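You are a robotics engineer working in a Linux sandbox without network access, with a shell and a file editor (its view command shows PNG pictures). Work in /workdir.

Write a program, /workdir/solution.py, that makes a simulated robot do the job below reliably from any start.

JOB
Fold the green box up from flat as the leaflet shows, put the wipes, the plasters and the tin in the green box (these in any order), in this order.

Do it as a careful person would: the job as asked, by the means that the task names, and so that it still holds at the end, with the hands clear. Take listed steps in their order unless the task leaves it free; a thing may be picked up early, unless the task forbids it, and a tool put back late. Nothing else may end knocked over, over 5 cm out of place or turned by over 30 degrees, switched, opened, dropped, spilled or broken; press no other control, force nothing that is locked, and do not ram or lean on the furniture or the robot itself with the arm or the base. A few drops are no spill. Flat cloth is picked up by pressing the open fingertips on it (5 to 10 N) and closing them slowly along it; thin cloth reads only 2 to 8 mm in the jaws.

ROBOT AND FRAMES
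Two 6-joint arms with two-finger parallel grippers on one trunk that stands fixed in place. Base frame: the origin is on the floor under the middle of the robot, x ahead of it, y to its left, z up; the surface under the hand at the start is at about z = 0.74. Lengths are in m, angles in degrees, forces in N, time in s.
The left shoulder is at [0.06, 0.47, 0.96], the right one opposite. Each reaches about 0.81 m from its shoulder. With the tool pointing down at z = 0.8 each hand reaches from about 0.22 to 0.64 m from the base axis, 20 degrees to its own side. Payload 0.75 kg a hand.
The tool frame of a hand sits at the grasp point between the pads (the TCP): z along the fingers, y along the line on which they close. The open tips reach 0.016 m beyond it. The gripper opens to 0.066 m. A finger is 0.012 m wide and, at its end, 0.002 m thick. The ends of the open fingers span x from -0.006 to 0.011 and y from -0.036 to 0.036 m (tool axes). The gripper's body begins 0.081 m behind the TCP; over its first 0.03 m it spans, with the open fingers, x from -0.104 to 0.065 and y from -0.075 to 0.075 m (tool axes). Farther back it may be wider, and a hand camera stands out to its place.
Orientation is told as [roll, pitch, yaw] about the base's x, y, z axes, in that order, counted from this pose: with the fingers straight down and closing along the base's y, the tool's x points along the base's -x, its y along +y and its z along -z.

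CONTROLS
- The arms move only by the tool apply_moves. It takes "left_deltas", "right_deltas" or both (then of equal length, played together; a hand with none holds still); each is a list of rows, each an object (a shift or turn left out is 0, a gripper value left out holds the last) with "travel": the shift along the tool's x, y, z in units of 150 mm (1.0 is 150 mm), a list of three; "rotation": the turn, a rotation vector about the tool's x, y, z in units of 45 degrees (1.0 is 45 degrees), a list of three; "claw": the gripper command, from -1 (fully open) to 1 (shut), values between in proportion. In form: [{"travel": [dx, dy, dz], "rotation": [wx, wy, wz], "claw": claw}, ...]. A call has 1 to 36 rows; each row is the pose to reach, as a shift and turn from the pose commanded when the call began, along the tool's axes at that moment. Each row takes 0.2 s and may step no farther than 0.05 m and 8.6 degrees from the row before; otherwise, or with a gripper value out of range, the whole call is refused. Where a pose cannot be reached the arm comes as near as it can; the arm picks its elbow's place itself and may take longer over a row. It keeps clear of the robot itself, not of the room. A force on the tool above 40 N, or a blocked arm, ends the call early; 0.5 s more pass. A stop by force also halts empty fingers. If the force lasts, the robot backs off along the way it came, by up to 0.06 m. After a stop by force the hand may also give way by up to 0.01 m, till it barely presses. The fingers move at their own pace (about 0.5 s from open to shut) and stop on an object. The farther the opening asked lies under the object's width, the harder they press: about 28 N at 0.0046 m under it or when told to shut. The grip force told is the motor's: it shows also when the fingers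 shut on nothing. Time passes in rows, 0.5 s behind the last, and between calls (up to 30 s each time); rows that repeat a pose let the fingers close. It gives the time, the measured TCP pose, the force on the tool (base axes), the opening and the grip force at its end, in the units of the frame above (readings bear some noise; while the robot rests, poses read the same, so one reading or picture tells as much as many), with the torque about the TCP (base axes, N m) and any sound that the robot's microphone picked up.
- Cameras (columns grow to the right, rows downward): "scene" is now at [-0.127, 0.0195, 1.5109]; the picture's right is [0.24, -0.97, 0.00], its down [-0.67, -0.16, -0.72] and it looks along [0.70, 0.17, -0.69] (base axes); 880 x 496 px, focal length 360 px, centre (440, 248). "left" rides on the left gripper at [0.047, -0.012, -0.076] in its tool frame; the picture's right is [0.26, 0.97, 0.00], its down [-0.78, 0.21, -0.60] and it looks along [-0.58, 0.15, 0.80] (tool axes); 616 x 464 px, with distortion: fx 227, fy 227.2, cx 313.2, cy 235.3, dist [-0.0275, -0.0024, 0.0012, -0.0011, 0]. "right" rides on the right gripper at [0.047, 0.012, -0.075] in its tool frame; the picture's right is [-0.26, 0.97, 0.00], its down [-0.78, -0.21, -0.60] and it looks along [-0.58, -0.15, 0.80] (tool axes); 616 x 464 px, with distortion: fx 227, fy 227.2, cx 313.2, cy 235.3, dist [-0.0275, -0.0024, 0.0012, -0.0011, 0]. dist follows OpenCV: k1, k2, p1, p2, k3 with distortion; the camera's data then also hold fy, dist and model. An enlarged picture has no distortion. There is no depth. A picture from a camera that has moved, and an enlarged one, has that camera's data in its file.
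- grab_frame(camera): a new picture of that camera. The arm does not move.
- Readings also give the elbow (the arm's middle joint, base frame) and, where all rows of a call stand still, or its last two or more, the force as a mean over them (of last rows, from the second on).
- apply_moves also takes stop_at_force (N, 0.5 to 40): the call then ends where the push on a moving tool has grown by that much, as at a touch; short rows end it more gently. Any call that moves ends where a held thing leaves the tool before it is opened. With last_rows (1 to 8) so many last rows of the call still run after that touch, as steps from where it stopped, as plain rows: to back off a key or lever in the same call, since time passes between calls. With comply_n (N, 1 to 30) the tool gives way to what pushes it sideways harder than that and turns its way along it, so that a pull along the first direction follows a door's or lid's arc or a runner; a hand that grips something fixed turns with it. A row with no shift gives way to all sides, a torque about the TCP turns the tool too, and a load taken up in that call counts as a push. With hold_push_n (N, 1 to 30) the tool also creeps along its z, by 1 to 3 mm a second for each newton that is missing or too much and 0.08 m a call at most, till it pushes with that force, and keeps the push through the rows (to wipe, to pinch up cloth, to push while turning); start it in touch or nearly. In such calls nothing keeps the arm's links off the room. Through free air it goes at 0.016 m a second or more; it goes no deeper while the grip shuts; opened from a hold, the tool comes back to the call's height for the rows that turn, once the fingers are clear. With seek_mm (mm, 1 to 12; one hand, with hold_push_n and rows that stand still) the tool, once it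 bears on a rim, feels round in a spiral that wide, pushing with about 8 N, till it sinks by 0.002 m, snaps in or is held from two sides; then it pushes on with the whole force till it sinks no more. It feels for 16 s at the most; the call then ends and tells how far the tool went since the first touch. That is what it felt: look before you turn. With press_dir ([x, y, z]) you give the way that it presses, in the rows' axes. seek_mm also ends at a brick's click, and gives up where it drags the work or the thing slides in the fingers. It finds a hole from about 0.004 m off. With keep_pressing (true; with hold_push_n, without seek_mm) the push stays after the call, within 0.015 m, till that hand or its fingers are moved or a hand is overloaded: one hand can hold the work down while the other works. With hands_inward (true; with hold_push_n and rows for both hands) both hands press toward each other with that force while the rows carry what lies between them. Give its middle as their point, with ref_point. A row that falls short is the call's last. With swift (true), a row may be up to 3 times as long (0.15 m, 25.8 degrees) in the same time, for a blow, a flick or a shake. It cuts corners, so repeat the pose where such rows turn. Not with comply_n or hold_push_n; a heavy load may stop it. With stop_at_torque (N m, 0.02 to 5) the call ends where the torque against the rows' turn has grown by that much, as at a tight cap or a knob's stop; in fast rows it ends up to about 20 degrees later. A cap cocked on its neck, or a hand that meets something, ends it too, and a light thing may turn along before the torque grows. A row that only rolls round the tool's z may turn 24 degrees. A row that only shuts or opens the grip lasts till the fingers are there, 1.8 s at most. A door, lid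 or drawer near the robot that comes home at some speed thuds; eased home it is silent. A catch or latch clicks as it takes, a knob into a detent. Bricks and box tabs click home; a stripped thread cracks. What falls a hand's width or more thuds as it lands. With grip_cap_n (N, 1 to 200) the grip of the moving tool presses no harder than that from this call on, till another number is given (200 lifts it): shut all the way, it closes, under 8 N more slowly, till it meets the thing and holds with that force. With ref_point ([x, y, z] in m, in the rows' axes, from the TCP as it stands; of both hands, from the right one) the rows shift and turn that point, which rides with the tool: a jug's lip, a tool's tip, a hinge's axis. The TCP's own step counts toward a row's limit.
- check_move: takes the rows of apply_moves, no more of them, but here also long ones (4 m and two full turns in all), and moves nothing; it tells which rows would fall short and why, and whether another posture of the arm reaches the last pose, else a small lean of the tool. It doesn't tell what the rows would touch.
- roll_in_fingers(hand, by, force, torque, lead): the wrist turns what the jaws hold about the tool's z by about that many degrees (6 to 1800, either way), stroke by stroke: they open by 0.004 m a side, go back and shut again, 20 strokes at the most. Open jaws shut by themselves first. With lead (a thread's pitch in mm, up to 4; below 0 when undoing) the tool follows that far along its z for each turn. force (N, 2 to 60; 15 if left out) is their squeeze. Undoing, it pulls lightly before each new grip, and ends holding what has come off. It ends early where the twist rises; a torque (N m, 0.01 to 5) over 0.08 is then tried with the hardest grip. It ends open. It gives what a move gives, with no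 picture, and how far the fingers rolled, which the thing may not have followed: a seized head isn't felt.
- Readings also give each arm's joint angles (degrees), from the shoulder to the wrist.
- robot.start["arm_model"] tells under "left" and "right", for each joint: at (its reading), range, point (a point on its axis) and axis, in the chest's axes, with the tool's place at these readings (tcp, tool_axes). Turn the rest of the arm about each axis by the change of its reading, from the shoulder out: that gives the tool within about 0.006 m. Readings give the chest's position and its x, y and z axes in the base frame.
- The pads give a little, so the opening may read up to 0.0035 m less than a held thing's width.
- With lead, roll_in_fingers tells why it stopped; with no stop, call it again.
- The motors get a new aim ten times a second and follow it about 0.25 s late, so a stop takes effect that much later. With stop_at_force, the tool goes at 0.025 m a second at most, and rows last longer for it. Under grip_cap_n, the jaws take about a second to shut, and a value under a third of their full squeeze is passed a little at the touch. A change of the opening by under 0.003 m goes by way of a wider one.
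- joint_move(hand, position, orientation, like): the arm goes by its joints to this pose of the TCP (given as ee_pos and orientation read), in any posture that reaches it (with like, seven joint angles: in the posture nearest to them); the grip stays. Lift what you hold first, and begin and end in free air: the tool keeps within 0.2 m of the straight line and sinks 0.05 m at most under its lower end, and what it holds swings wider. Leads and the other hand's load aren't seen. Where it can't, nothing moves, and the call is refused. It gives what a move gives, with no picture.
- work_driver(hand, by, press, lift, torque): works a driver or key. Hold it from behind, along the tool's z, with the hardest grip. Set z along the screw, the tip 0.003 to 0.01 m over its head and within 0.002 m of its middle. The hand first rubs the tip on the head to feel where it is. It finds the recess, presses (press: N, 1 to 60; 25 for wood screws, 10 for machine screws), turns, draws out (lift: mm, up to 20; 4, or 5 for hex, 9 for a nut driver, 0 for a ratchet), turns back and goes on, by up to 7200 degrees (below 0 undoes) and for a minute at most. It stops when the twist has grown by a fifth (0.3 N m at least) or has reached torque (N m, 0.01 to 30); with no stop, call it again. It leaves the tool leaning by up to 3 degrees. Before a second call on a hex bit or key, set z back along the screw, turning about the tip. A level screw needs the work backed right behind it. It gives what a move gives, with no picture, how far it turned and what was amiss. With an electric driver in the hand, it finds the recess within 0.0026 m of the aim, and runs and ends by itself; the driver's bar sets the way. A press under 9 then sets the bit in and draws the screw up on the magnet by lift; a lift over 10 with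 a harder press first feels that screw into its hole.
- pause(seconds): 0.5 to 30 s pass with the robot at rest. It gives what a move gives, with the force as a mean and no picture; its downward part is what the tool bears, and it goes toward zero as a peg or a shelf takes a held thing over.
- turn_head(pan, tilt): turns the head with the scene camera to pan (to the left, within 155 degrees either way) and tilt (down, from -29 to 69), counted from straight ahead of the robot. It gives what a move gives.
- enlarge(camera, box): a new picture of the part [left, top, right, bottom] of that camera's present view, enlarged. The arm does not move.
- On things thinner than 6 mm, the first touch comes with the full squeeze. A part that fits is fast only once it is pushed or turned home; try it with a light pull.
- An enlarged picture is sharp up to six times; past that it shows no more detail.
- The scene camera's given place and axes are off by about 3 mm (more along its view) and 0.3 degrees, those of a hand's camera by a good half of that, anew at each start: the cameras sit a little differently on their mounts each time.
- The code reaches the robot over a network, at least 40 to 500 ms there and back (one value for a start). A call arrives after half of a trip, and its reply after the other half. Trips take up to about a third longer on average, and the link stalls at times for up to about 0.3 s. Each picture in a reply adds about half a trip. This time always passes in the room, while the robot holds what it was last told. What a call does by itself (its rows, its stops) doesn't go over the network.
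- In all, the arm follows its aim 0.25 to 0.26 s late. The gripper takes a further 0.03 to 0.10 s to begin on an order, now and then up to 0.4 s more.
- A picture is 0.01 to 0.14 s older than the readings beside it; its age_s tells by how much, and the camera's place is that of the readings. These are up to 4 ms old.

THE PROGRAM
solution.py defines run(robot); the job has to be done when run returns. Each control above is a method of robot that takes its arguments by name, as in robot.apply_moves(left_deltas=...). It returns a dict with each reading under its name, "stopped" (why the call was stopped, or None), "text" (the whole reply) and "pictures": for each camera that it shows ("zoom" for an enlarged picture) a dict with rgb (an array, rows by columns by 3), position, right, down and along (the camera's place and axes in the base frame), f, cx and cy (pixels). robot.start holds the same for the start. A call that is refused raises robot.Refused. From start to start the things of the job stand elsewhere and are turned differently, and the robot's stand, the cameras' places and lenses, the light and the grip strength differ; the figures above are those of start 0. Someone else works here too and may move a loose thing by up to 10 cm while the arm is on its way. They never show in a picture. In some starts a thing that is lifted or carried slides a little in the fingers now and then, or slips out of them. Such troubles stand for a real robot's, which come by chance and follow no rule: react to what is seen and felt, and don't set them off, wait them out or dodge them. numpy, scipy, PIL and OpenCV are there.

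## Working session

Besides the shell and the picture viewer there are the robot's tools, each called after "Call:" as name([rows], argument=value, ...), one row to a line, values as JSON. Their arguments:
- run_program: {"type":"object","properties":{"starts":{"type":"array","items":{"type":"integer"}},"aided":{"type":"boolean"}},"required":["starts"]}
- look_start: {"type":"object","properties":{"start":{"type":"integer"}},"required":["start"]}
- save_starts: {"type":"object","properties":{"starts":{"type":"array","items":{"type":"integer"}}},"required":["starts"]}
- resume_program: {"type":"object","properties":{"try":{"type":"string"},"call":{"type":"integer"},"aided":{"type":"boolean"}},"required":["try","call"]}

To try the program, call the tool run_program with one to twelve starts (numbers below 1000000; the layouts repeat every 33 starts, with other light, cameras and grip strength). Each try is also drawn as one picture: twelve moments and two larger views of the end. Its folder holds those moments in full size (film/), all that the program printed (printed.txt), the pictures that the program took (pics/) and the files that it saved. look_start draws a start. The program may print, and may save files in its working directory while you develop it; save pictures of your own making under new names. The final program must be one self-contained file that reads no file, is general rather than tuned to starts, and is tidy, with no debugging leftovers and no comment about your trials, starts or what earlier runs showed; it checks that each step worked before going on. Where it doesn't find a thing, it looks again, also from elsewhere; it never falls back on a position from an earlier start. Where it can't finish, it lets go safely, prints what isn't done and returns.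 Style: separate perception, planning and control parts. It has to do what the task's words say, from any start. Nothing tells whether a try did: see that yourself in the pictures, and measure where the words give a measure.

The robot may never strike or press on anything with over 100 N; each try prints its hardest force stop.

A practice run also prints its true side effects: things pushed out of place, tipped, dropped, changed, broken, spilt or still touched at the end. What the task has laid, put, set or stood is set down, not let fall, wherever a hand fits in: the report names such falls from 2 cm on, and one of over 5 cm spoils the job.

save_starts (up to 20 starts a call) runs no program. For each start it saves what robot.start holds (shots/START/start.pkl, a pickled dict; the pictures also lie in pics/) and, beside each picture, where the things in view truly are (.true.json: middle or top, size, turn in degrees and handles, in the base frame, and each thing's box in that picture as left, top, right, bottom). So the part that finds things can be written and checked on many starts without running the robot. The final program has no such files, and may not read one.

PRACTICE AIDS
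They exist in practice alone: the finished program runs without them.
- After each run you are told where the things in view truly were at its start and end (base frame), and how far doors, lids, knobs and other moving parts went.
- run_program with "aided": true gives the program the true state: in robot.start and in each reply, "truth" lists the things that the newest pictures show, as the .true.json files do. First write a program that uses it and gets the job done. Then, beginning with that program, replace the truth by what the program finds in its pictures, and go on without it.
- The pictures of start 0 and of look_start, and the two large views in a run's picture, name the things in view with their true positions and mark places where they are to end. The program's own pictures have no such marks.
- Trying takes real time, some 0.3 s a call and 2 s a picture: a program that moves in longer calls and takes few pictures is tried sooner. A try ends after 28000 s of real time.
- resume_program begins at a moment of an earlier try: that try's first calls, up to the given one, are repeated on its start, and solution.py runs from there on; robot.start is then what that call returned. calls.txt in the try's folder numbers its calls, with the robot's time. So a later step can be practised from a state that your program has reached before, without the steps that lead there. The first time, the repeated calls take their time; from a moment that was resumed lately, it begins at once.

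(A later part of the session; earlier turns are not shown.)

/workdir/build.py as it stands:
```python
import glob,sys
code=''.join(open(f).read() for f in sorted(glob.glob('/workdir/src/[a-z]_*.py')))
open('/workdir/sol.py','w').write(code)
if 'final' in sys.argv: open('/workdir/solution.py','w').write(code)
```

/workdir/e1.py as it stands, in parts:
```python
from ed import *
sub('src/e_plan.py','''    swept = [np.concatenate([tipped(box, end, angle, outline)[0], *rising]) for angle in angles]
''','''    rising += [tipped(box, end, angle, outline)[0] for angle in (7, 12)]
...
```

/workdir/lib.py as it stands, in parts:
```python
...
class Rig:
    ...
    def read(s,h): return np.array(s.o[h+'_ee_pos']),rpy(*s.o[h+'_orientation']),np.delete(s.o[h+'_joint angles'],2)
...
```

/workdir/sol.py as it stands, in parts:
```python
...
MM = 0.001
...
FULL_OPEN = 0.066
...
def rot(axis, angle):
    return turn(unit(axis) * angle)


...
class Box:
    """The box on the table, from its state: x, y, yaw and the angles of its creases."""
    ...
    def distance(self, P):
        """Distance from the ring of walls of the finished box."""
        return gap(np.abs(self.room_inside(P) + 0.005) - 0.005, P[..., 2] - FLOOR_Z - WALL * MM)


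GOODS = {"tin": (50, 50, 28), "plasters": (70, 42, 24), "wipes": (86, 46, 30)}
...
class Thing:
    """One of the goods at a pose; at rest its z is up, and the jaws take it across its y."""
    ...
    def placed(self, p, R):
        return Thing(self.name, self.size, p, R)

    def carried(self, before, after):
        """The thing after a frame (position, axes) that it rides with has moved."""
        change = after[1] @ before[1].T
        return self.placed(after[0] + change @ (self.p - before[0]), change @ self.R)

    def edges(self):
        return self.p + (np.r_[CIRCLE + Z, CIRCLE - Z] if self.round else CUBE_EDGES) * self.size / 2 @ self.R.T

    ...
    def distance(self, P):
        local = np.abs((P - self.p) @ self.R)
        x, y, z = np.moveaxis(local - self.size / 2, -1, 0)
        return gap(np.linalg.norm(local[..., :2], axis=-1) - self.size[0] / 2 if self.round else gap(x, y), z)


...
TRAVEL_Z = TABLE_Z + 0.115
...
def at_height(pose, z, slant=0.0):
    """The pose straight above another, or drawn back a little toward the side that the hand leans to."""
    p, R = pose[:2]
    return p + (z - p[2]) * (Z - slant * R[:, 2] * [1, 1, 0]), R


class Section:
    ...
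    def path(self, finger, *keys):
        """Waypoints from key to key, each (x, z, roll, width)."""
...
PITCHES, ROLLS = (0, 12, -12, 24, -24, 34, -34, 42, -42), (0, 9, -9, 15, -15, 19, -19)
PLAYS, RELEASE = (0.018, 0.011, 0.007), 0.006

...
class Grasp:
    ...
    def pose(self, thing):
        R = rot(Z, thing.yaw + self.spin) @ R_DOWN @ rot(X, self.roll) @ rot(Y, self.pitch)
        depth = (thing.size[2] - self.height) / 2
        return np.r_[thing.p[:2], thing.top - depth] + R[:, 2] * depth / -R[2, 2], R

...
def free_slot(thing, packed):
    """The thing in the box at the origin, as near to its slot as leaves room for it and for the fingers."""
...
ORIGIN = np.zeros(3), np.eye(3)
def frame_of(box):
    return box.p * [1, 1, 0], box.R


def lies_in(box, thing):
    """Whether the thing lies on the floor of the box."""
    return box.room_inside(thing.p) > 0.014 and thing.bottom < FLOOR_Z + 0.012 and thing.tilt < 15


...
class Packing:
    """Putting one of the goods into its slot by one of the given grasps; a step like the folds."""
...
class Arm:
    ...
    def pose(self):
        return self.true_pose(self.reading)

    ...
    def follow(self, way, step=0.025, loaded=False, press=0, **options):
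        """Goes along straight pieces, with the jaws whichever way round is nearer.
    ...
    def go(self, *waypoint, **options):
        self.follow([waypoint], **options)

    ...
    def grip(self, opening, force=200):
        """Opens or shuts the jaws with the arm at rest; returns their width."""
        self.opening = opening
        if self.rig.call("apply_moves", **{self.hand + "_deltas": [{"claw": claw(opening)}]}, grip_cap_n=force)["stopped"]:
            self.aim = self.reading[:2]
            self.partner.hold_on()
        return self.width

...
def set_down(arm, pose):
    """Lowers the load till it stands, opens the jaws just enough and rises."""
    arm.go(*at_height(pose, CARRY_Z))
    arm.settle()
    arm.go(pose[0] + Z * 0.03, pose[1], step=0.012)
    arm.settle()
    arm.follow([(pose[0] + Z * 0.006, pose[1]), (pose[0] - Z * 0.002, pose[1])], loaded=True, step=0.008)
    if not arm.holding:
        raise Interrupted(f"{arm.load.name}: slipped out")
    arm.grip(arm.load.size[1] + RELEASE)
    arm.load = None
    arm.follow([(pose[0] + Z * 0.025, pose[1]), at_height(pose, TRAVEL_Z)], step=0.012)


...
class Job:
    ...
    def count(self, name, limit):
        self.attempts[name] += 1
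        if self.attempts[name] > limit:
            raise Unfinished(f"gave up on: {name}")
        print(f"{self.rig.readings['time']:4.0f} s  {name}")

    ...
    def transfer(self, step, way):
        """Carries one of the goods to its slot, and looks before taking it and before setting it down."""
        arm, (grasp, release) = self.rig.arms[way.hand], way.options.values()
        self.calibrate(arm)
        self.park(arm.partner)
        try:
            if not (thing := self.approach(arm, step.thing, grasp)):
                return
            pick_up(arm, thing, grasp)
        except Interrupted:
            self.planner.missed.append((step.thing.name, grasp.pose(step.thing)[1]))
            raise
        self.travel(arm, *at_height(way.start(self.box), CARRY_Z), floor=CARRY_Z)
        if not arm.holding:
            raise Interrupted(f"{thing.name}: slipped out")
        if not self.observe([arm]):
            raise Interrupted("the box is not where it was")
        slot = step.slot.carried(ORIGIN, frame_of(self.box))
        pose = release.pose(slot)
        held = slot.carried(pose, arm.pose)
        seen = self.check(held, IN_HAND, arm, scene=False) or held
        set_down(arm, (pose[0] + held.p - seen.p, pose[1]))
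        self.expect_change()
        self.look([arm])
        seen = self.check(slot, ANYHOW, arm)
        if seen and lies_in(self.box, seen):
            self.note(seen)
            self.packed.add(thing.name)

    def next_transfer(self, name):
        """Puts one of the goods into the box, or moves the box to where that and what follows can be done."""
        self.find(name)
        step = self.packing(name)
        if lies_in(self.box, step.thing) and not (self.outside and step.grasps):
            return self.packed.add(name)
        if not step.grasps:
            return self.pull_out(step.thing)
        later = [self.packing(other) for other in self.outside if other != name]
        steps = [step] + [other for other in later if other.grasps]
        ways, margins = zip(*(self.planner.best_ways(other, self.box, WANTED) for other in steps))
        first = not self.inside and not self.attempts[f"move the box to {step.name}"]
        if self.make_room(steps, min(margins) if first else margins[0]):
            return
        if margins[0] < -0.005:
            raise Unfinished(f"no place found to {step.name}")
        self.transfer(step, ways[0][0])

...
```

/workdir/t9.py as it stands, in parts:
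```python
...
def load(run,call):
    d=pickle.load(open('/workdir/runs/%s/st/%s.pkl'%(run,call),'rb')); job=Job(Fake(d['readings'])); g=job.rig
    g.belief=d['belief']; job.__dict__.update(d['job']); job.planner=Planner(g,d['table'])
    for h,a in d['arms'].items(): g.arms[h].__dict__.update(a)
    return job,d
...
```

View /workdir/v/b.png

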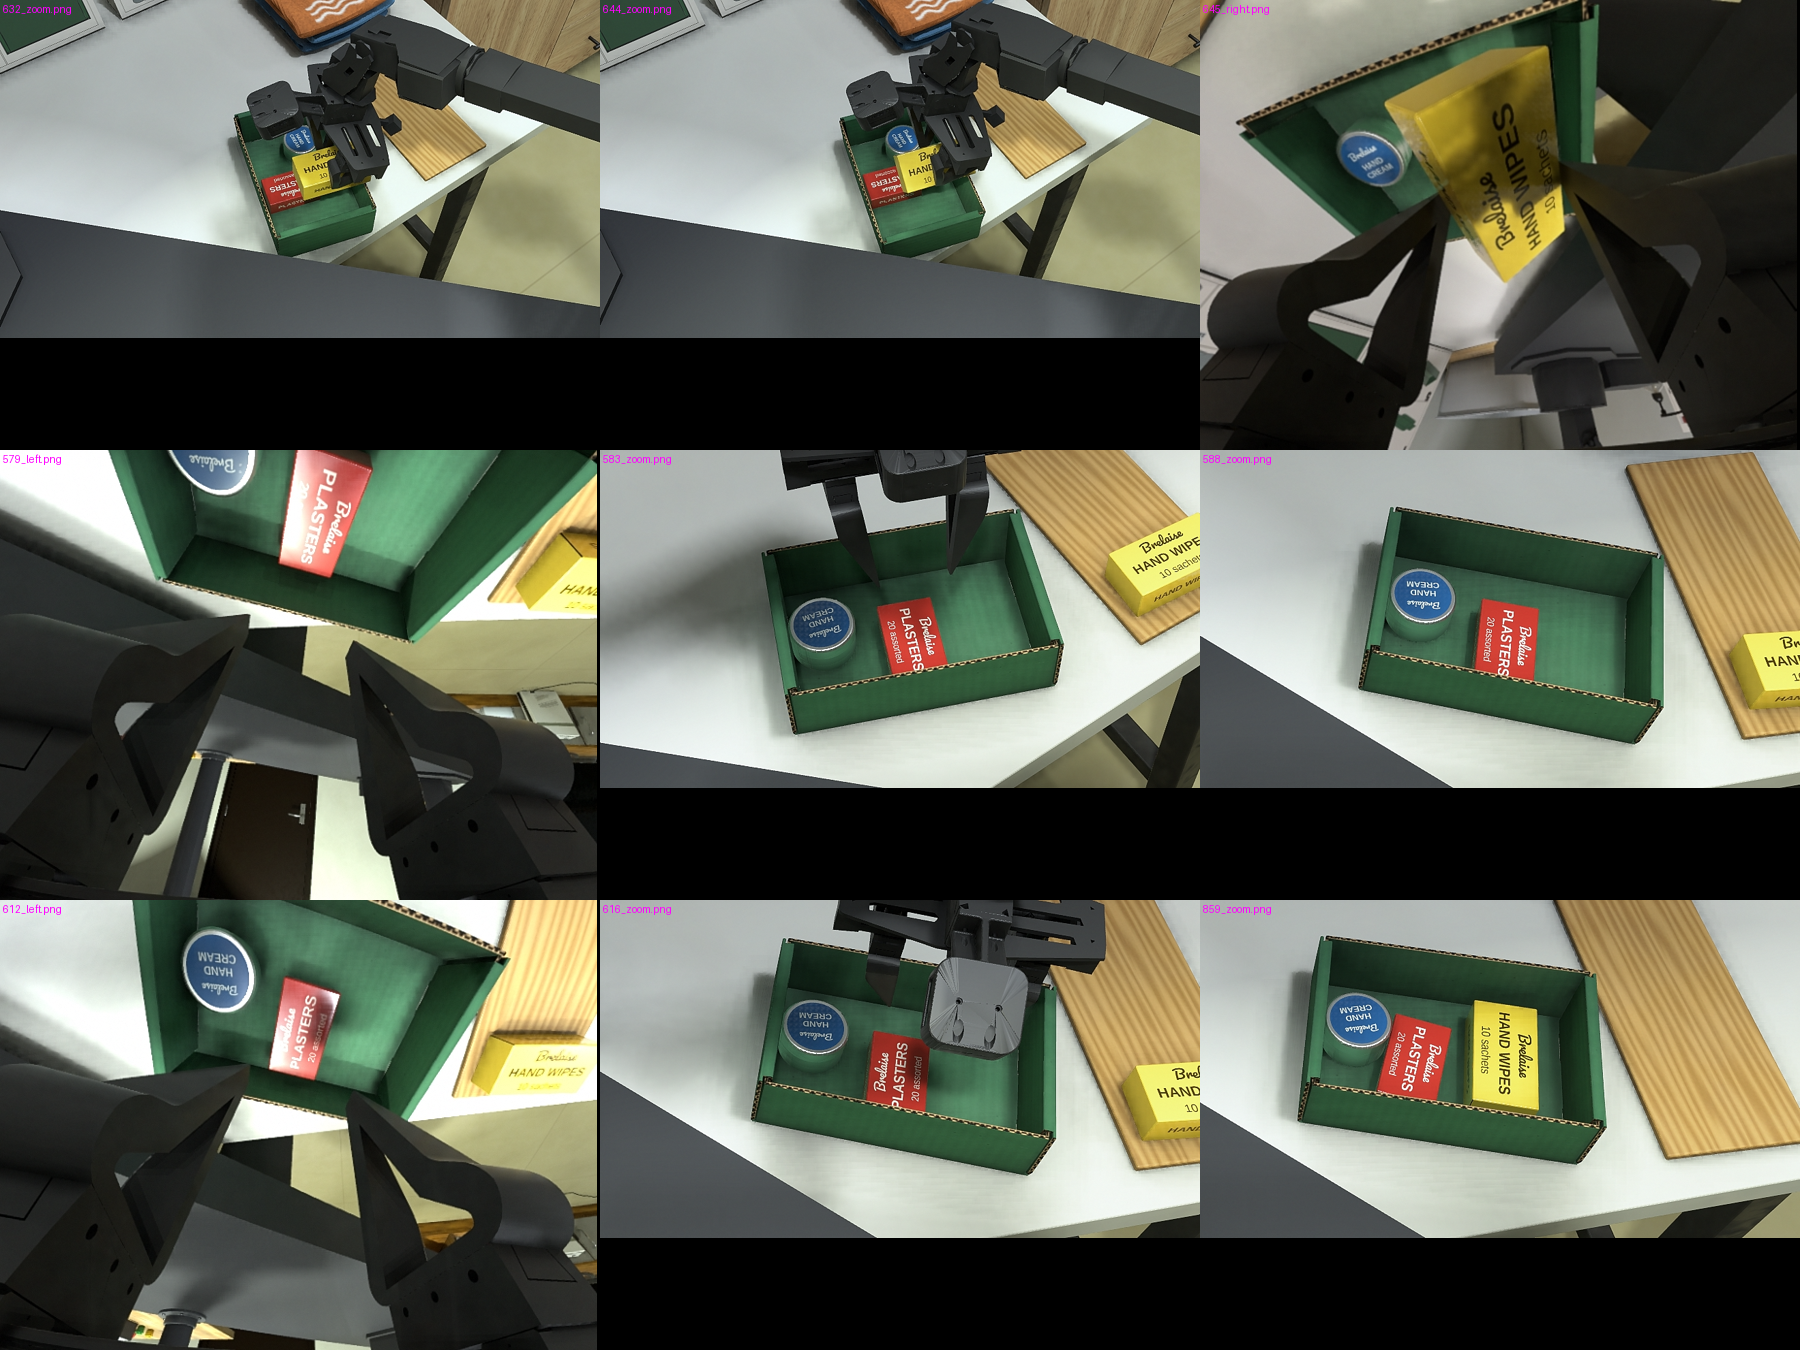

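```bash
cd /workdir && python3 - <<'E'
def sub(path,a,b):
    s=open(path).read(); assert s.count(a)==1,(path,a,s.count(a)); open(path,'w').write(s.replace(a,b))
sub('src/g_ctl.py','''    """Lowers the load till it stands, opens the jaws just enough and rises."""''',
 '''    """Lowers the load till it stands and lets go; the jaws open further on the way up, so nothing stays wedged."""''')
sub('src/g_ctl.py','''    arm.grip(arm.load.size[1] + RELEASE)
    arm.load = None
    arm.follow([(pose[0] + Z * 0.025, pose[1]), at_height(pose, TRAVEL_Z)], step=0.012)
''','''    width = arm.load.size[1]
    arm.grip(width + RELEASE)
    arm.load = None
    arm.go(pose[0] + Z * 0.015, pose[1], loaded=True, step=0.008)
    arm.grip(min(width + WIDE_RELEASE, FULL_OPEN))
    arm.follow([(pose[0] + Z * 0.027, pose[1]), at_height(pose, TRAVEL_Z)], step=0.012)
''')
sub('src/e_plan.py','PLAYS, RELEASE = (0.018, 0.011, 0.007), 0.006','PLAYS, RELEASE, WIDE_RELEASE = (0.018, 0.011, 0.007), 0.006, 0.016')
sub('src/h_job.py','''        set_down(arm, (pose[0] + held.p - seen.p, pose[1]))
''','''        set_down(arm, (pose[0] + held.p - seen.p, pose[1]))
        self.attempts[f"set down the {thing.name}"] += 1
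''')
sub('src/h_job.py','''    def next_transfer(self, name):''','''    def is_stowed(self, step):
        """Whether one of the goods lies in the box, and moving it would gain no room for the others."""
        off_slot = step.slot.distance(step.thing.carried(frame_of(self.box), ORIGIN).edges()).max()
        in_the_way = self.outside and step.grasps and off_slot > 0.012
        return lies_in(self.box, step.thing) and (not in_the_way or self.attempts[f"set down the {step.thing.name}"] >= 2)

    def next_transfer(self, name):''')
sub('src/h_job.py','''        if lies_in(self.box, step.thing) and not (self.outside and step.grasps):
''','''        if self.is_stowed(step):
''')
E
python3 build.py && diff sol.py keep/sol_103.py; python3 - <<'E'
import sys; sys.path.insert(0,'/workdir')
from sol import *
import types
box=Box(np.r_[0.348,0.104,115,np.zeros(12)])
for name in GOODS:
    t=Thing(name,np.array(GOODS[name])*MM,np.zeros(3),np.eye(3)); slot=free_slot(t,[])
    job=Job.__new__(Job); job.rig=types.SimpleNamespace(belief=types.SimpleNamespace(box=box)); job.outside={'x':1}; job.attempts=Counter()
    out=[]
    for d,yaw in ((0,0),(0.008,4),(0.02,0),(0,60),(0.3,0)):
        th=slot.placed(slot.p-np.sign(slot.p[0])*X*d,rot(Z,yaw)@slot.R).carried(ORIGIN,frame_of(box))
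        out.append(bool(job.is_stowed(Packing(th,[1],slot))))
    print(name,out)
E
grep -n "out of reach" -B8 src/g_ctl.py; sed -n '/^def slide_box/,/^def check_footing/p' src/g_ctl.py
```

```text
1012c1012
< PLAYS, RELEASE, WIDE_RELEASE = (0.018, 0.011, 0.007), 0.006, 0.016
---
> PLAYS, RELEASE = (0.018, 0.011, 0.007), 0.006
1824c1824
<     """Lowers the load till it stands and lets go; the jaws open further on the way up, so nothing stays wedged."""
---
>     """Lowers the load till it stands, opens the jaws just enough and rises."""
1832,1833c1832
<     width = arm.load.size[1]
<     arm.grip(width + RELEASE)
---
>     arm.grip(arm.load.size[1] + RELEASE)
1835,1837c1834
<     arm.go(pose[0] + Z * 0.015, pose[1], loaded=True, step=0.008)
<     arm.grip(min(width + WIDE_RELEASE, FULL_OPEN))
<     arm.follow([(pose[0] + Z * 0.027, pose[1]), at_height(pose, TRAVEL_Z)], step=0.012)
---
>     arm.follow([(pose[0] + Z * 0.025, pose[1]), at_height(pose, TRAVEL_Z)], step=0.012)
2245d2241
<         self.attempts[f"set down the {thing.name}"] += 1
2253,2258d2248
<     def is_stowed(self, step):
<         """Whether one of the goods lies in the box, and moving it would gain no room for the others."""
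<         off_slot = step.slot.distance(step.thing.carried(frame_of(self.box), ORIGIN).edges()).max()
<         in_the_way = self.outside and step.grasps and off_slot > 0.012
<         return lies_in(self.box, step.thing) and (not in_the_way or self.attempts[f"set down the {step.thing.name}"] >= 2)
< 
2263c2253
<         if self.is_stowed(step):
---
>         if lies_in(self.box, step.thing) and not (self.outside and step.grasps):
tin [True, True, False, True, False]
plasters [True, True, False, False, False]
wipes [True, True, False, False, False]
96-
97-    @property
98-    def goal(self):
99-        return self.true_pose((*chain(self.hand, self.wanted)[:2], self.wanted))
100-
101-    def joints(self, p, R):
102-        q, spare = self.rig.belief.as_read(self.hand, p - R @ TIP, R)[:2]
103-        if spare < 0.001 or (q < JOINT_LOW - [0, 0, 0, 0, 4, 0]).any() or (q > JOINT_HIGH).any():
104:            raise OutOfReach("out of reach")
def slide_box(arm, box, path, wall):
    """Slides the box along the path by one of its walls, held a little more upright so that the crease keeps its set."""
    take_card(arm, wall_grasp(box, wall, height=36), 0.03)
    if box.angle[wall] < 82 and not any(is_locked(box, end) for end in "LR"):
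        box = box.folded(**{wall: box.angle[wall] + 5})
    arm.follow([wall_grasp(box.moved(spot), wall, height=37.5) for spot in path[1:]], loaded=True, step=0.012)
    arm.grip(0.03)
    arm.back_off(0.08)


def drag(arm, poses, opening, force):
    """Slowly drags what lies under both fingertips through the poses, and a little farther since it trails behind."""
    (before, _), (last, R) = poses[-2:]
    poses = [above(pose, 0.005) for pose in poses + [(last + unit(last - before) * 0.008, R)]]
    arm.go(*poses[0], opening)
    arm.settle()
    arm.follow(poses[:1] * 6 + poses[1:], loaded=True, step=0.003, hold_push_n=force)
    arm.rise(0.07, loaded=True)
    arm.command(*arm.aim)


def drag_box(arm, box, path, x):
    drag(arm, [press_pose(box.moved(spot), x) for spot in path], FULL_OPEN, 7)


def check_footing(arm):
```

View /workdir/runs/103_start3065/film.png

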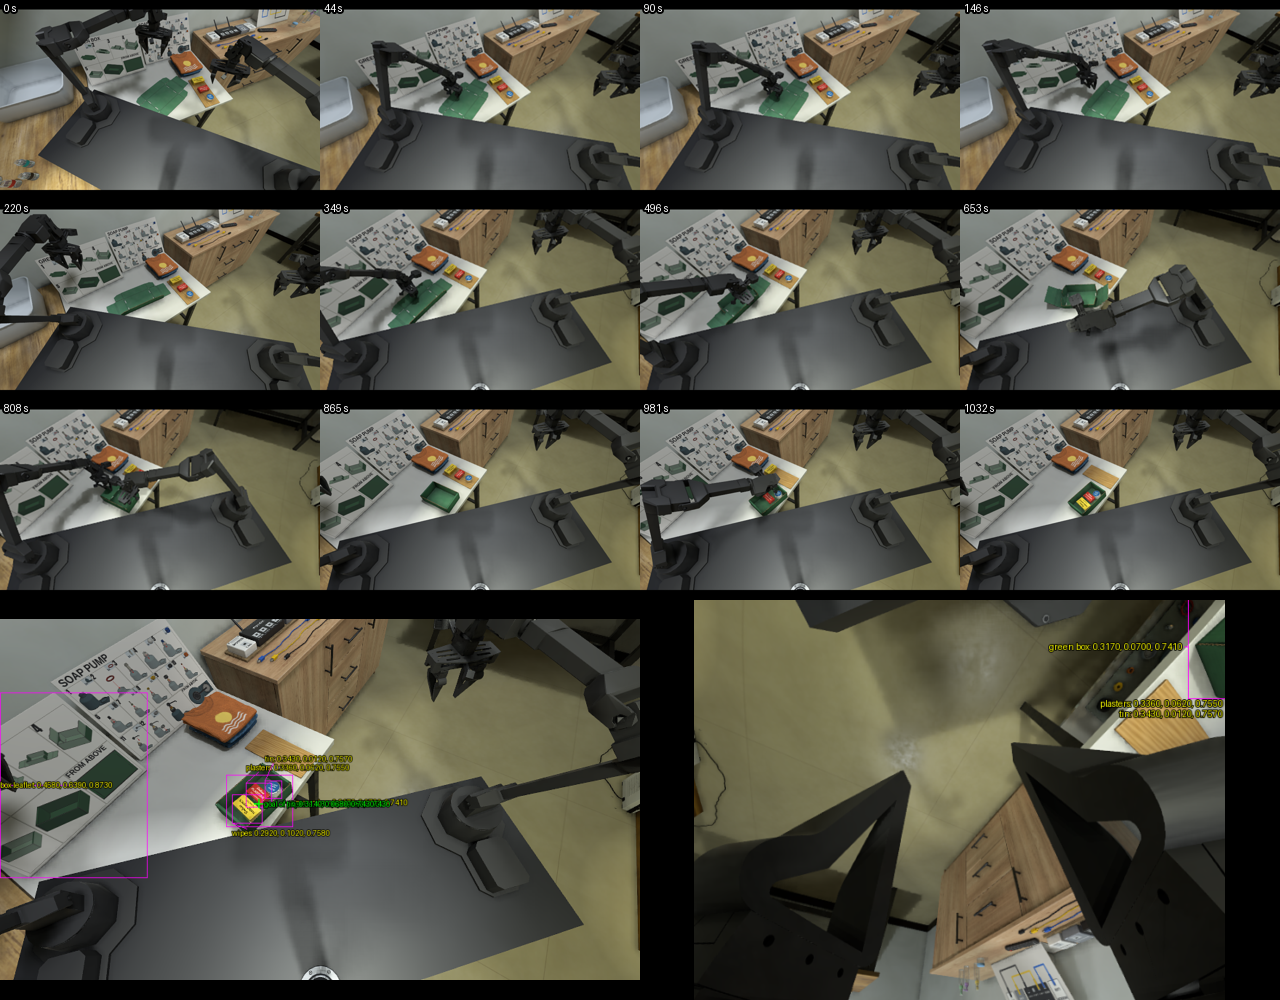

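```bash
cd /workdir && python3 build.py final && cp solution.py keep/sol_104.py && python3 -c "import ast;ast.parse(open('solution.py').read());print('ok')"
```

```text
ok
```

Call:
run_program(starts=[3054,3041,3081,3084,3088,3091,3095,3101,3087,3098,3079,3071], aided=false)

```text
start 3054: the program ran to its end; ended at 734 s after 559 calls; force stops 0; side effects: none; picture: runs/104_start3054/film.png
truly, at the start (base frame, m): green box middle [0.299, 0.182, 0.741], turned -81.0 degrees; wipes middle [0.43, -0.078, 0.762], turned -51.0 degrees; green box inside top [0.303, 0.183, 0.743], turned -81.0 degrees; plasters middle [0.489, -0.024, 0.759], turned -48.0 degrees; tin middle [0.548, 0.03, 0.761], turned -47.0 degrees; green box right inner wall middle [0.33, -0.007, 0.741], turned to 0.0 degrees (shut 90.0, open 0.0); green box right wall top middle [0.324, 0.024, 0.741], turned to 0.0 degrees (shut 90.0, open 0.0); green box right outer wall middle [0.319, 0.056, 0.741], turned to 0.0 degrees (shut 90.0, open 0.0); green box back wall middle [0.389, 0.196, 0.741], turned to 0.0 degrees (shut 90.0, open 0.0); small bamboo board middle [0.493, -0.021, 0.743], turned -47.0 degrees; green box left back ear middle [0.368, 0.317, 0.741], turned to 0.0 degrees (shut 90.0, open 0.0); green box right front ear middle [0.23, 0.047, 0.741], turned to 0.0 degrees (shut 90.0, open 0.0); green box right back ear middle [0.407, 0.076, 0.741], turned to 0.0 degrees (shut 90.0, open 0.0); green box left outer wall middle [0.279, 0.308, 0.741], turned to 0.0 degrees (shut 90.0, open 0.0); green box left wall top middle [0.274, 0.34, 0.741], turned to 0.0 degrees (shut 90.0, open 0.0); green box front wall middle [0.209, 0.168, 0.741], turned to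 0.0 degrees (shut 90.0, open 0.0)
truly, at the end (base frame, m): green box middle [0.34, 0.153, 0.741], turned -95.0 degrees; wipes middle [0.342, 0.195, 0.758], turned -2.0 degrees; green box inside top [0.344, 0.153, 0.743], turned -95.0 degrees; plasters middle [0.359, 0.128, 0.755], turned -15.0 degrees; tin middle [0.323, 0.09, 0.757], turned 70.0 degrees; box leaflet middle [0.488, 0.684, 0.873], turned -45.0 degrees; green box left wall top middle [0.348, 0.248, 0.8], turned to 80.1 degrees (shut 90.0, open 0.0); green box left front ear middle [0.313, 0.251, 0.771], turned to 89.5 degrees (shut 90.0, open 0.0); green box left outer wall middle [0.349, 0.251, 0.771], turned to 89.6 degrees (shut 90.0, open 0.0); green box left inner wall middle [0.348, 0.244, 0.772], turned to 99.1 degrees (shut 90.0, open 0.0)
truly, parts that move: green box right inner wall turns from 90 (shut) to 0 (open) degrees: 0 at the start, -0.1 to 98.8 on the way, 96.6 at the end; green box right wall top turns from 90 (shut) to 0 (open) degrees: 0 at the start, -0.1 to 100 on the way, 82.6 at the end; green box right outer wall turns from 90 (shut) to 0 (open) degrees: 0 at the start, 0 to 94.8 on the way, 89.5 at the end; green box back wall turns from 90 (shut) to 0 (open) degrees: 0 at the start, 0 to 138.9 on the way, 87.4 at the end; green box left back ear turns from 90 (shut) to 0 (open) degrees: 0 at the start, -4 to 149.6 on the way, 89.5 at the end; green box right front ear turns from 90 (shut) to 0 (open) degrees: 0 at the start, -6.2 to 151.7 on the way, 89.5 at the end; green box right back ear turns from 90 (shut) to 0 (open) degrees: 0 at the start, -4 to 149.3 on the way, 89.5 at the end; green box left outer wall turns from 90 (shut) to 0 (open) degrees: 0 at the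 start, 0 to 94.6 on the way, 89.6 at the end
   5 s  calibrating the left arm
  19 s  pinch B
  43 s  pinch B
  63 s  pinch B
  84 s  pinch B
 105 s  raise B
 144 s  bend B
 166 s  pinch F
 195 s  pinch F
 218 s  pinch F
 239 s  bend F
 266 s  ear RF
 285 s  ear RB
 306 s  ear LB
 326 s  ear LF
 366 s  tip L
 405 s  tip R
 429 s  calibrating the right arm
 451 s  tuck R
 542 s  tuck L
 609 s  packing the tin
Interrupted (pack the tin): stopped in row 31 (left hand): the held thing left the tool; the commanded pose is now the measured one
 646 s  packing the tin
 677 s  packing the plasters
 702 s  packing the wipes
Done: the box is folded and holds all three goods.

start 3041: the program ran to its end; ended at 780 s after 597 calls; force stops 0; side effects: none; picture: runs/104_start3041/film.png
truly, at the start (base frame, m): green box middle [0.307, 0.175, 0.741], turned -82.0 degrees; wipes middle [0.439, -0.076, 0.762], turned -51.0 degrees; green box inside top [0.311, 0.176, 0.743], turned -82.0 degrees; plasters middle [0.498, -0.022, 0.759], turned -48.0 degrees; tin middle [0.557, 0.032, 0.761], turned -48.0 degrees; green box back wall middle [0.397, 0.188, 0.741], turned to 0.0 degrees (shut 90.0, open 0.0); green box left back ear middle [0.378, 0.309, 0.741], turned to 0.0 degrees (shut 90.0, open 0.0); green box right inner wall middle [0.335, -0.014, 0.741], turned to 0.0 degrees (shut 90.0, open 0.0); green box left outer wall middle [0.289, 0.302, 0.741], turned to 0.0 degrees (shut 90.0, open 0.0); green box right wall top middle [0.33, 0.017, 0.741], turned to 0.0 degrees (shut 90.0, open 0.0); green box left wall top middle [0.284, 0.334, 0.741], turned to 0.0 degrees (shut 90.0, open 0.0); green box front wall middle [0.218, 0.162,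 0.741], turned to 0.0 degrees (shut 90.0, open 0.0); green box right back ear middle [0.413, 0.067, 0.741], turned to 0.0 degrees (shut 90.0, open 0.0); green box right outer wall middle [0.326, 0.049, 0.741], turned to 0.0 degrees (shut 90.0, open 0.0); green box left front ear middle [0.202, 0.283, 0.741], turned to 0.0 degrees (shut 90.0, open 0.0); green box left inner wall middle [0.28, 0.365, 0.741], turned to 0.0 degrees (shut 90.0, open 0.0)
truly, at the end (base frame, m): green box middle [0.34, 0.134, 0.741], turned -29.0 degrees; wipes middle [0.3, 0.141, 0.758], turned -118.0 degrees; green box inside top [0.341, 0.137, 0.743], turned -29.0 degrees; plasters middle [0.361, 0.146, 0.755], turned 72.0 degrees; tin middle [0.393, 0.095, 0.757], turned -19.0 degrees; box leaflet middle [0.437, 0.623, 0.873], turned -42.0 degrees; green box left wall top middle [0.256, 0.179, 0.8], turned to 80.5 degrees (shut 90.0, open 0.0); green box left outer wall middle [0.253, 0.181, 0.771], turned to 89.6 degrees (shut 90.0, open 0.0); green box left inner wall middle [0.259, 0.178, 0.772], turned to 98.7 degrees (shut 90.0, open 0.0); green box back wall middle [0.37, 0.188, 0.771], turned to 88.1 degrees (shut 90.0, open 0.0)
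truly, parts that move: green box back wall turns from 90 (shut) to 0 (open) degrees: 0 at the start, 0 to 138.6 on the way, 88.1 at the end; green box left back ear turns from 90 (shut) to 0 (open) degrees: 0 at the start, -3.6 to 151.4 on the way, 89.5 at the end; green box right inner wall turns from 90 (shut) to 0 (open) degrees: 0 at the start, -0.1 to 108.7 on the way, 97.8 at the end; green box left outer wall turns from 90 (shut) to 0 (open) degrees: 0 at the start, 0 to 94.7 on the way, 89.6 at the end; green box right wall top turns from 90 (shut) to 0 (open) degrees: 0 at the start, -0.1 to 98.9 on the way, 81.4 at the end; green box left wall top turns from 90 (shut) to 0 (open) degrees: 0 at the start, -0.1 to 99.9 on the way, 80.5 at the end; green box front wall turns from 90 (shut) to 0 (open) degrees: 0 at the start, 0 to 141.5 on the way, 87.9 at the end; green box right back ear turns from 90 (shut) to 0 (open) degrees: 0 at the start, -3.6 to 149.6 on the way, 89.5 at the end
   5 s  calibrating the left arm
  38 s  pinch B
  63 s  pinch B
  86 s  pinch B
 109 s  raise B
 124 s  bend B
 160 s  pinch F
 186 s  pinch F
 210 s  pinch F
 228 s  bend F
 251 s  ear RF
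 270 s  ear LF
 310 s  ear LB
 334 s  ear RB
 368 s  tip L
 408 s  tip R
 445 s  calibrating the right arm
 466 s  tuck R
 568 s  tuck L
 633 s  packing the tin
 653 s  packing the tin
 680 s  packing the plasters
 706 s  packing the plasters
 716 s  packing the wipes
 733 s  packing the wipes
Done: the box is folded and holds all three goods.

start 3081: the program ran to its end; ended at 795 s after 625 calls; force stops 3, the hardest at 43 N; side effects: none; picture: runs/104_start3081/film.png
truly, at the start (base frame, m): green box middle [0.311, 0.237, 0.741], turned -68.0 degrees; wipes middle [0.48, -0.043, 0.762], turned -46.0 degrees; green box inside top [0.315, 0.239, 0.743], turned -68.0 degrees; plasters middle [0.534, 0.016, 0.759], turned -43.0 degrees; tin middle [0.588, 0.075, 0.761], turned -42.0 degrees; green box right front ear middle [0.275, 0.09, 0.741], turned to 0.0 degrees (shut 90.0, open 0.0); green box right inner wall middle [0.384, 0.06, 0.741], turned to 0.0 degrees (shut 90.0, open 0.0); green box right wall top middle [0.372, 0.089, 0.741], turned to 0.0 degrees (shut 90.0, open 0.0); green box right outer wall middle [0.36, 0.119, 0.741], turned to 0.0 degrees (shut 90.0, open 0.0); green box back wall middle [0.395, 0.272, 0.741], turned to 0.0 degrees (shut 90.0, open 0.0); green box left outer wall middle [0.262, 0.355, 0.741], turned to 0.0 degrees (shut 90.0, open 0.0); green box left back ear middle [0.347, 0.384, 0.741], turned to 0.0 degrees (shut 90.0, open 0.0); green box front wall middle [0.227, 0.203, 0.741], turned to 0.0 degrees (shut 90.0, open 0.0); green box left wall top middle [0.25, 0.385, 0.741], turned to 0.0 degrees (shut 90.0, open 0.0); green box left front ear middle [0.182, 0.316, 0.741], turned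 to 0.0 degrees (shut 90.0, open 0.0); green box left inner wall middle [0.238, 0.414, 0.741], turned to 0.0 degrees (shut 90.0, open 0.0)
truly, at the end (base frame, m): green box middle [0.36, 0.177, 0.741], turned -139.0 degrees; wipes middle [0.389, 0.202, 0.758], turned 129.0 degrees; green box inside top [0.363, 0.174, 0.743], turned -139.0 degrees; plasters middle [0.355, 0.151, 0.755], turned -51.0 degrees; tin middle [0.307, 0.138, 0.757], turned -128.0 degrees; green box left front ear middle [0.41, 0.265, 0.77], turned to 89.5 degrees (shut 90.0, open 0.0); green box left wall top middle [0.432, 0.239, 0.8], turned to 80.1 degrees (shut 90.0, open 0.0); box leaflet middle [0.524, 0.719, 0.873], turned -45.0 degrees; green box front wall middle [0.32, 0.224, 0.771], turned to 89.3 degrees (shut 90.0, open 0.0); green box left inner wall middle [0.43, 0.236, 0.772], turned to 99.1 degrees (shut 90.0, open 0.0); green box left outer wall middle [0.435, 0.241, 0.771], turned to 89.6 degrees (shut 90.0, open 0.0)
truly, parts that move: green box right front ear turns from 90 (shut) to 0 (open) degrees: 0 at the start, -9.2 to 152 on the way, 89.5 at the end; green box right inner wall turns from 90 (shut) to 0 (open) degrees: 0 at the start, -0.1 to 109.2 on the way, 98.9 at the end; green box right wall top turns from 90 (shut) to 0 (open) degrees: 0 at the start, -0.1 to 100.1 on the way, 81 at the end; green box right outer wall turns from 90 (shut) to 0 (open) degrees: 0 at the start, 0 to 94.7 on the way, 89.6 at the end; green box back wall turns from 90 (shut) to 0 (open) degrees: 0 at the start, 0 to 141.9 on the way, 88.8 at the end; green box left outer wall turns from 90 (shut) to 0 (open) degrees: 0 at the start, 0 to 94.5 on the way, 89.6 at the end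; green box left back ear turns from 90 (shut) to 0 (open) degrees: 0 at the start, -9.8 to 147.4 on the way, 89.5 at the end; green box front wall turns from 90 (shut) to 0 (open) degrees: 0 at the start, 0 to 141.7 on the way, 89.3 at the end
   5 s  calibrating the left arm
  19 s  pinch B
  43 s  pinch B
  68 s  pinch B
Interrupted (pinch B): stopped in row 4 (left hand): the force on the tool passed its limit at 40 N (the readings are from after the stop); the commanded pose is now the measured one
 100 s  pinch B
 124 s  pinch B
 142 s  raise B
 159 s  bend B
 200 s  pinch F
 224 s  pinch F
Interrupted (pinch F): stopped in row 3 (left hand): the force on the tool passed its limit at 40 N (the readings are from after the stop); the commanded pose is now the measured one
 258 s  pinch F
 281 s  bend F
 309 s  ear RF
 328 s  ear LF
 350 s  ear LB
 392 s  ear RB
 411 s  tip R
 445 s  tip L
 490 s  calibrating the right arm
 511 s  tuck R
 607 s  tuck L
 682 s  packing the tin
 728 s  packing the plasters
 753 s  packing the wipes
Done: the box is folded and holds all three goods.

start 3084: the program ran to its end; ended at 970 s after 645 calls; force stops 0; side effects: none; picture: runs/104_start3084/film.png
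truly, at the start (base frame, m): green box middle [0.457, 0.102, 0.741], turned -83.0 degrees; wipes middle [0.41, -0.241, 0.762], turned -96.0 degrees; green box inside top [0.461, 0.103, 0.743], turned -83.0 degrees; plasters middle [0.49, -0.244, 0.759], turned -92.0 degrees; tin middle [0.57, -0.247, 0.761], turned -92.0 degrees; green box front wall middle [0.368, 0.091, 0.741], turned to 0.0 degrees (shut 90.0, open 0.0); green box left front ear middle [0.353, 0.212, 0.741], turned to 0.0 degrees (shut 90.0, open 0.0); green box right front ear middle [0.385, -0.03, 0.741], turned to 0.0 degrees (shut 90.0, open 0.0); green box left outer wall middle [0.441, 0.229, 0.741], turned to 0.0 degrees (shut 90.0, open 0.0); green box left wall top middle [0.437, 0.261, 0.741], turned to 0.0 degrees (shut 90.0, open 0.0); green box right outer wall middle [0.474, -0.024, 0.741], turned to 0.0 degrees (shut 90.0, open 0.0); green box left inner wall middle [0.433, 0.292, 0.741], turned to 0.0 degrees (shut 90.0, open 0.0); green box back wall middle [0.547, 0.114, 0.741], turned to 0.0 degrees (shut 90.0, open 0.0); green box right wall top middle [0.478, -0.056, 0.741], turned to 0.0 degrees (shut 90.0, open 0.0); green box left back ear middle [0.53, 0.235, 0.741], turned to 0.0 degrees (shut 90.0, open 0.0); green box right inner wall middle [0.482, -0.088, 0.741], turned to 0.0 degrees (shut 90.0, open 0.0)
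truly, at the end (base frame, m): green box middle [0.397, 0.02, 0.741], turned -77.0 degrees; wipes middle [0.389, 0.06, 0.758], turned -167.0 degrees; green box inside top [0.401, 0.021, 0.743], turned -77.0 degrees; plasters middle [0.418, 0.009, 0.755], turned -160.0 degrees; tin middle [0.401, -0.046, 0.757], turned 6.0 degrees; small bamboo board middle [0.495, -0.244, 0.743], turned -92.0 degrees; black-banded bottle middle [0.345, 0.815, 0.785], turned 0.0 degrees
truly, parts that move: green box front wall turns from 90 (shut) to 0 (open) degrees: 0 at the start, 0 to 140.3 on the way, 86.7 at the end; green box left front ear turns from 90 (shut) to 0 (open) degrees: 0 at the start, -7.2 to 151 on the way, 89.5 at the end; green box right front ear turns from 90 (shut) to 0 (open) degrees: 0 at the start, -7.2 to 148.4 on the way, 89.5 at the end; green box left outer wall turns from 90 (shut) to 0 (open) degrees: 0 at the start, 0 to 94.4 on the way, 89.6 at the end; green box left wall top turns from 90 (shut) to 0 (open) degrees: 0 at the start, -0.1 to 99.1 on the way, 80.3 at the end; green box right outer wall turns from 90 (shut) to 0 (open) degrees: 0 at the start, -1 to 94.7 on the way, 89.5 at the end; green box left inner wall turns from 90 (shut) to 0 (open) degrees: 0 at the start, -0.1 to 109.6 on the way, 98.9 at the end; green box back wall turns from 90 (shut) to 0 (open) degrees: 0 at the start, 0 to 138 on the way, 86.7 at the end
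   5 s  calibrating the left arm
  44 s  pinch B
  75 s  pinch B
 104 s  pinch B
 134 s  pinch B
 159 s  raise B
 191 s  bend B
 238 s  pinch F
 265 s  pinch F
 294 s  pinch F
 321 s  raise F
 340 s  bend F
 372 s  ear LF
 399 s  ear RB
 422 s  ear RF
 465 s  ear LB
 486 s  tip L
 510 s  tip R
 562 s  calibrating the right arm
 590 s  tuck R
 712 s  tuck L
 805 s  packing the tin
 829 s  packing the tin
 880 s  packing the plasters
 918 s  packing the wipes
Done: the box is folded and holds all three goods.

start 3088: the program ran to its end; ended at 1014 s after 620 calls; force stops 1, the hardest at 40 N; side effects: none; picture: runs/104_start3088/film.png
truly, at the start (base frame, m): green box middle [0.329, 0.167, 0.741], turned -80.0 degrees; wipes middle [0.453, -0.155, 0.762], turned -56.0 degrees; green box inside top [0.333, 0.167, 0.743], turned -80.0 degrees; plasters middle [0.516, -0.107, 0.759], turned -53.0 degrees; tin middle [0.58, -0.059, 0.761], turned -53.0 degrees; green box front wall middle [0.24, 0.151, 0.741], turned to 0.0 degrees (shut 90.0, open 0.0); green box left outer wall middle [0.307, 0.292, 0.741], turned to 0.0 degrees (shut 90.0, open 0.0); green box back wall middle [0.418, 0.182, 0.741], turned to 0.0 degrees (shut 90.0, open 0.0); green box left front ear middle [0.22, 0.272, 0.741], turned to 0.0 degrees (shut 90.0, open 0.0); green box left wall top middle [0.301, 0.324, 0.741], turned to 0.0 degrees (shut 90.0, open 0.0); green box left back ear middle [0.396, 0.302, 0.741], turned to 0.0 degrees (shut 90.0, open 0.0); green box right outer wall middle [0.351, 0.041, 0.741], turned to 0.0 degrees (shut 90.0, open 0.0); green box right front ear middle [0.262, 0.031, 0.741], turned to 0.0 degrees (shut 90.0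, open 0.0); green box left inner wall middle [0.296, 0.356, 0.741], turned to 0.0 degrees (shut 90.0, open 0.0); green box right back ear middle [0.438, 0.062, 0.741], turned to 0.0 degrees (shut 90.0, open 0.0); green box right wall top middle [0.356, 0.009, 0.741], turned to 0.0 degrees (shut 90.0, open 0.0)
truly, at the end (base frame, m): green box middle [0.334, 0.005, 0.741], turned 128.0 degrees; wipes middle [0.358, -0.026, 0.758], turned 38.0 degrees; green box inside top [0.331, 0.003, 0.743], turned 128.0 degrees; plasters middle [0.311, 0.014, 0.755], turned -148.0 degrees; tin middle [0.301, 0.062, 0.757], turned 52.0 degrees; box leaflet middle [0.482, 0.598, 0.873], turned -45.0 degrees
truly, parts that move: green box front wall turns from 90 (shut) to 0 (open) degrees: 0 at the start, 0 to 140.3 on the way, 87.4 at the end; green box left outer wall turns from 90 (shut) to 0 (open) degrees: 0 at the start, 0 to 94.8 on the way, 89.6 at the end; green box back wall turns from 90 (shut) to 0 (open) degrees: 0 at the start, 0 to 140.8 on the way, 86.5 at the end; green box left front ear turns from 90 (shut) to 0 (open) degrees: 0 at the start, -7 to 151 on the way, 89.5 at the end; green box left wall top turns from 90 (shut) to 0 (open) degrees: 0 at the start, -0.1 to 99.7 on the way, 79.9 at the end; green box left back ear turns from 90 (shut) to 0 (open) degrees: 0 at the start, -7.6 to 149.8 on the way, 89.5 at the end; green box right outer wall turns from 90 (shut) to 0 (open) degrees: 0 at the start, 0 to 94.8 on the way, 89.5 at the end; green box right front ear turns from 90 (shut) to 0 (open) degrees: 0 at the start, -7 to 151.4 on the way, 89.5 at the end
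   5 s  calibrating the left arm
  24 s  pinch B
  55 s  pinch B
  86 s  pinch B
 118 s  raise B
 139 s  bend B
 186 s  pinch F
 219 s  pinch F
 249 s  pinch F
 284 s  raise F
Interrupted (raise F): stopped in row 14 (left hand): the force on the tool passed its limit at 40 N (the readings are from after the stop); the commanded pose is now the measured one
 316 s  raise F
 361 s  bend F
 394 s  ear RF
 420 s  ear LB
 443 s  ear LF
 484 s  ear RB
 524 s  tip L
 572 s  tip R
 618 s  calibrating the right arm
 644 s  tuck R
 748 s  tuck L
 842 s  packing the tin
 866 s  packing the tin
 912 s  packing the plasters
 961 s  packing the wipes
Done: the box is folded and holds all three goods.

start 3091: the program ran to its end; ended at 924 s after 635 calls; force stops 0; side effects: none; picture: runs/104_start3091/film.png
truly, at the start (base frame, m): green box middle [0.297, 0.245, 0.741], turned -31.0 degrees; wipes middle [0.471, -0.099, 0.762], turned -47.0 degrees; green box inside top [0.299, 0.249, 0.743], turned -31.0 degrees; plasters middle [0.526, -0.042, 0.759], turned -44.0 degrees; tin middle [0.582, 0.016, 0.761], turned -44.0 degrees; green box front wall middle [0.251, 0.168, 0.741], turned to 0.0 degrees (shut 90.0, open 0.0); green box right front ear middle [0.356, 0.106, 0.741], turned to 0.0 degrees (shut 90.0, open 0.0); green box right outer wall middle [0.407, 0.18, 0.741], turned to 0.0 degrees (shut 90.0, open 0.0); green box back wall middle [0.344, 0.323, 0.741], turned to 0.0 degrees (shut 90.0, open 0.0); green box right wall top middle [0.434, 0.163, 0.741], turned to 0.0 degrees (shut 90.0, open 0.0); green box left front ear middle [0.147, 0.231, 0.741], turned to 0.0 degrees (shut 90.0, open 0.0); green box left outer wall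 middle [0.188, 0.311, 0.741], turned to 0.0 degrees (shut 90.0, open 0.0); green box right back ear middle [0.448, 0.259, 0.741], turned to 0.0 degrees (shut 90.0, open 0.0); green box right inner wall middle [0.462, 0.147, 0.741], turned to 0.0 degrees (shut 90.0, open 0.0); small bamboo board middle [0.53, -0.038, 0.743], turned -44.0 degrees; green box left wall top middle [0.16, 0.327, 0.741], turned to 0.0 degrees (shut 90.0, open 0.0)
truly, at the end (base frame, m): green box middle [0.35, 0.094, 0.741], turned 176.0 degrees; wipes middle [0.39, 0.108, 0.758], turned -94.0 degrees; green box inside top [0.35, 0.09, 0.743], turned 176.0 degrees; plasters middle [0.334, 0.079, 0.755], turned -87.0 degrees; tin middle [0.287, 0.107, 0.757], turned 170.0 degrees; box leaflet middle [0.434, 0.618, 0.873], turned -47.0 degrees
truly, parts that move: green box front wall turns from 90 (shut) to 0 (open) degrees: 0 at the start, 0 to 140.6 on the way, 86.5 at the end; green box right front ear turns from 90 (shut) to 0 (open) degrees: 0 at the start, -7.6 to 150 on the way, 89.5 at the end; green box right outer wall turns from 90 (shut) to 0 (open) degrees: 0 at the start, 0 to 94.2 on the way, 89.5 at the end; green box back wall turns from 90 (shut) to 0 (open) degrees: 0 at the start, 0 to 141.2 on the way, 87.4 at the end; green box right wall top turns from 90 (shut) to 0 (open) degrees: 0 at the start, -0.2 to 99.9 on the way, 83.1 at the end; green box left front ear turns from 90 (shut) to 0 (open) degrees: 0 at the start, -7.6 to 152.9 on the way, 89.5 at the end; green box left outer wall turns from 90 (shut) to 0 (open) degrees: 0 at the start, 0 to 93.6 on the way, 89.6 at the end; green box right back ear turns from 90 (shut) to 0 (open) degrees: 0 at the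 start, -8.2 to 150.2 on the way, 89.5 at the end
   5 s  calibrating the left arm
  47 s  pinch B
  72 s  pinch B
  98 s  pinch B
 127 s  raise B
 147 s  raise B
 181 s  bend B
 224 s  pinch F
 251 s  pinch F
 276 s  pinch F
 304 s  raise F
 323 s  bend F
 346 s  ear RF
 371 s  ear LB
 392 s  ear LF
 432 s  ear RB
 467 s  tip L
 512 s  tip R
 557 s  calibrating the right arm
 583 s  tuck R
 694 s  tuck L
 781 s  packing the tin
 804 s  packing the tin
 840 s  packing the plasters
 873 s  packing the wipes
Done: the box is folded and holds all three goods.

start 3095: the program ran to its end; ended at 938 s after 616 calls; force stops 1, the hardest at 40 N; side effects: none; picture: runs/104_start3095/film.png
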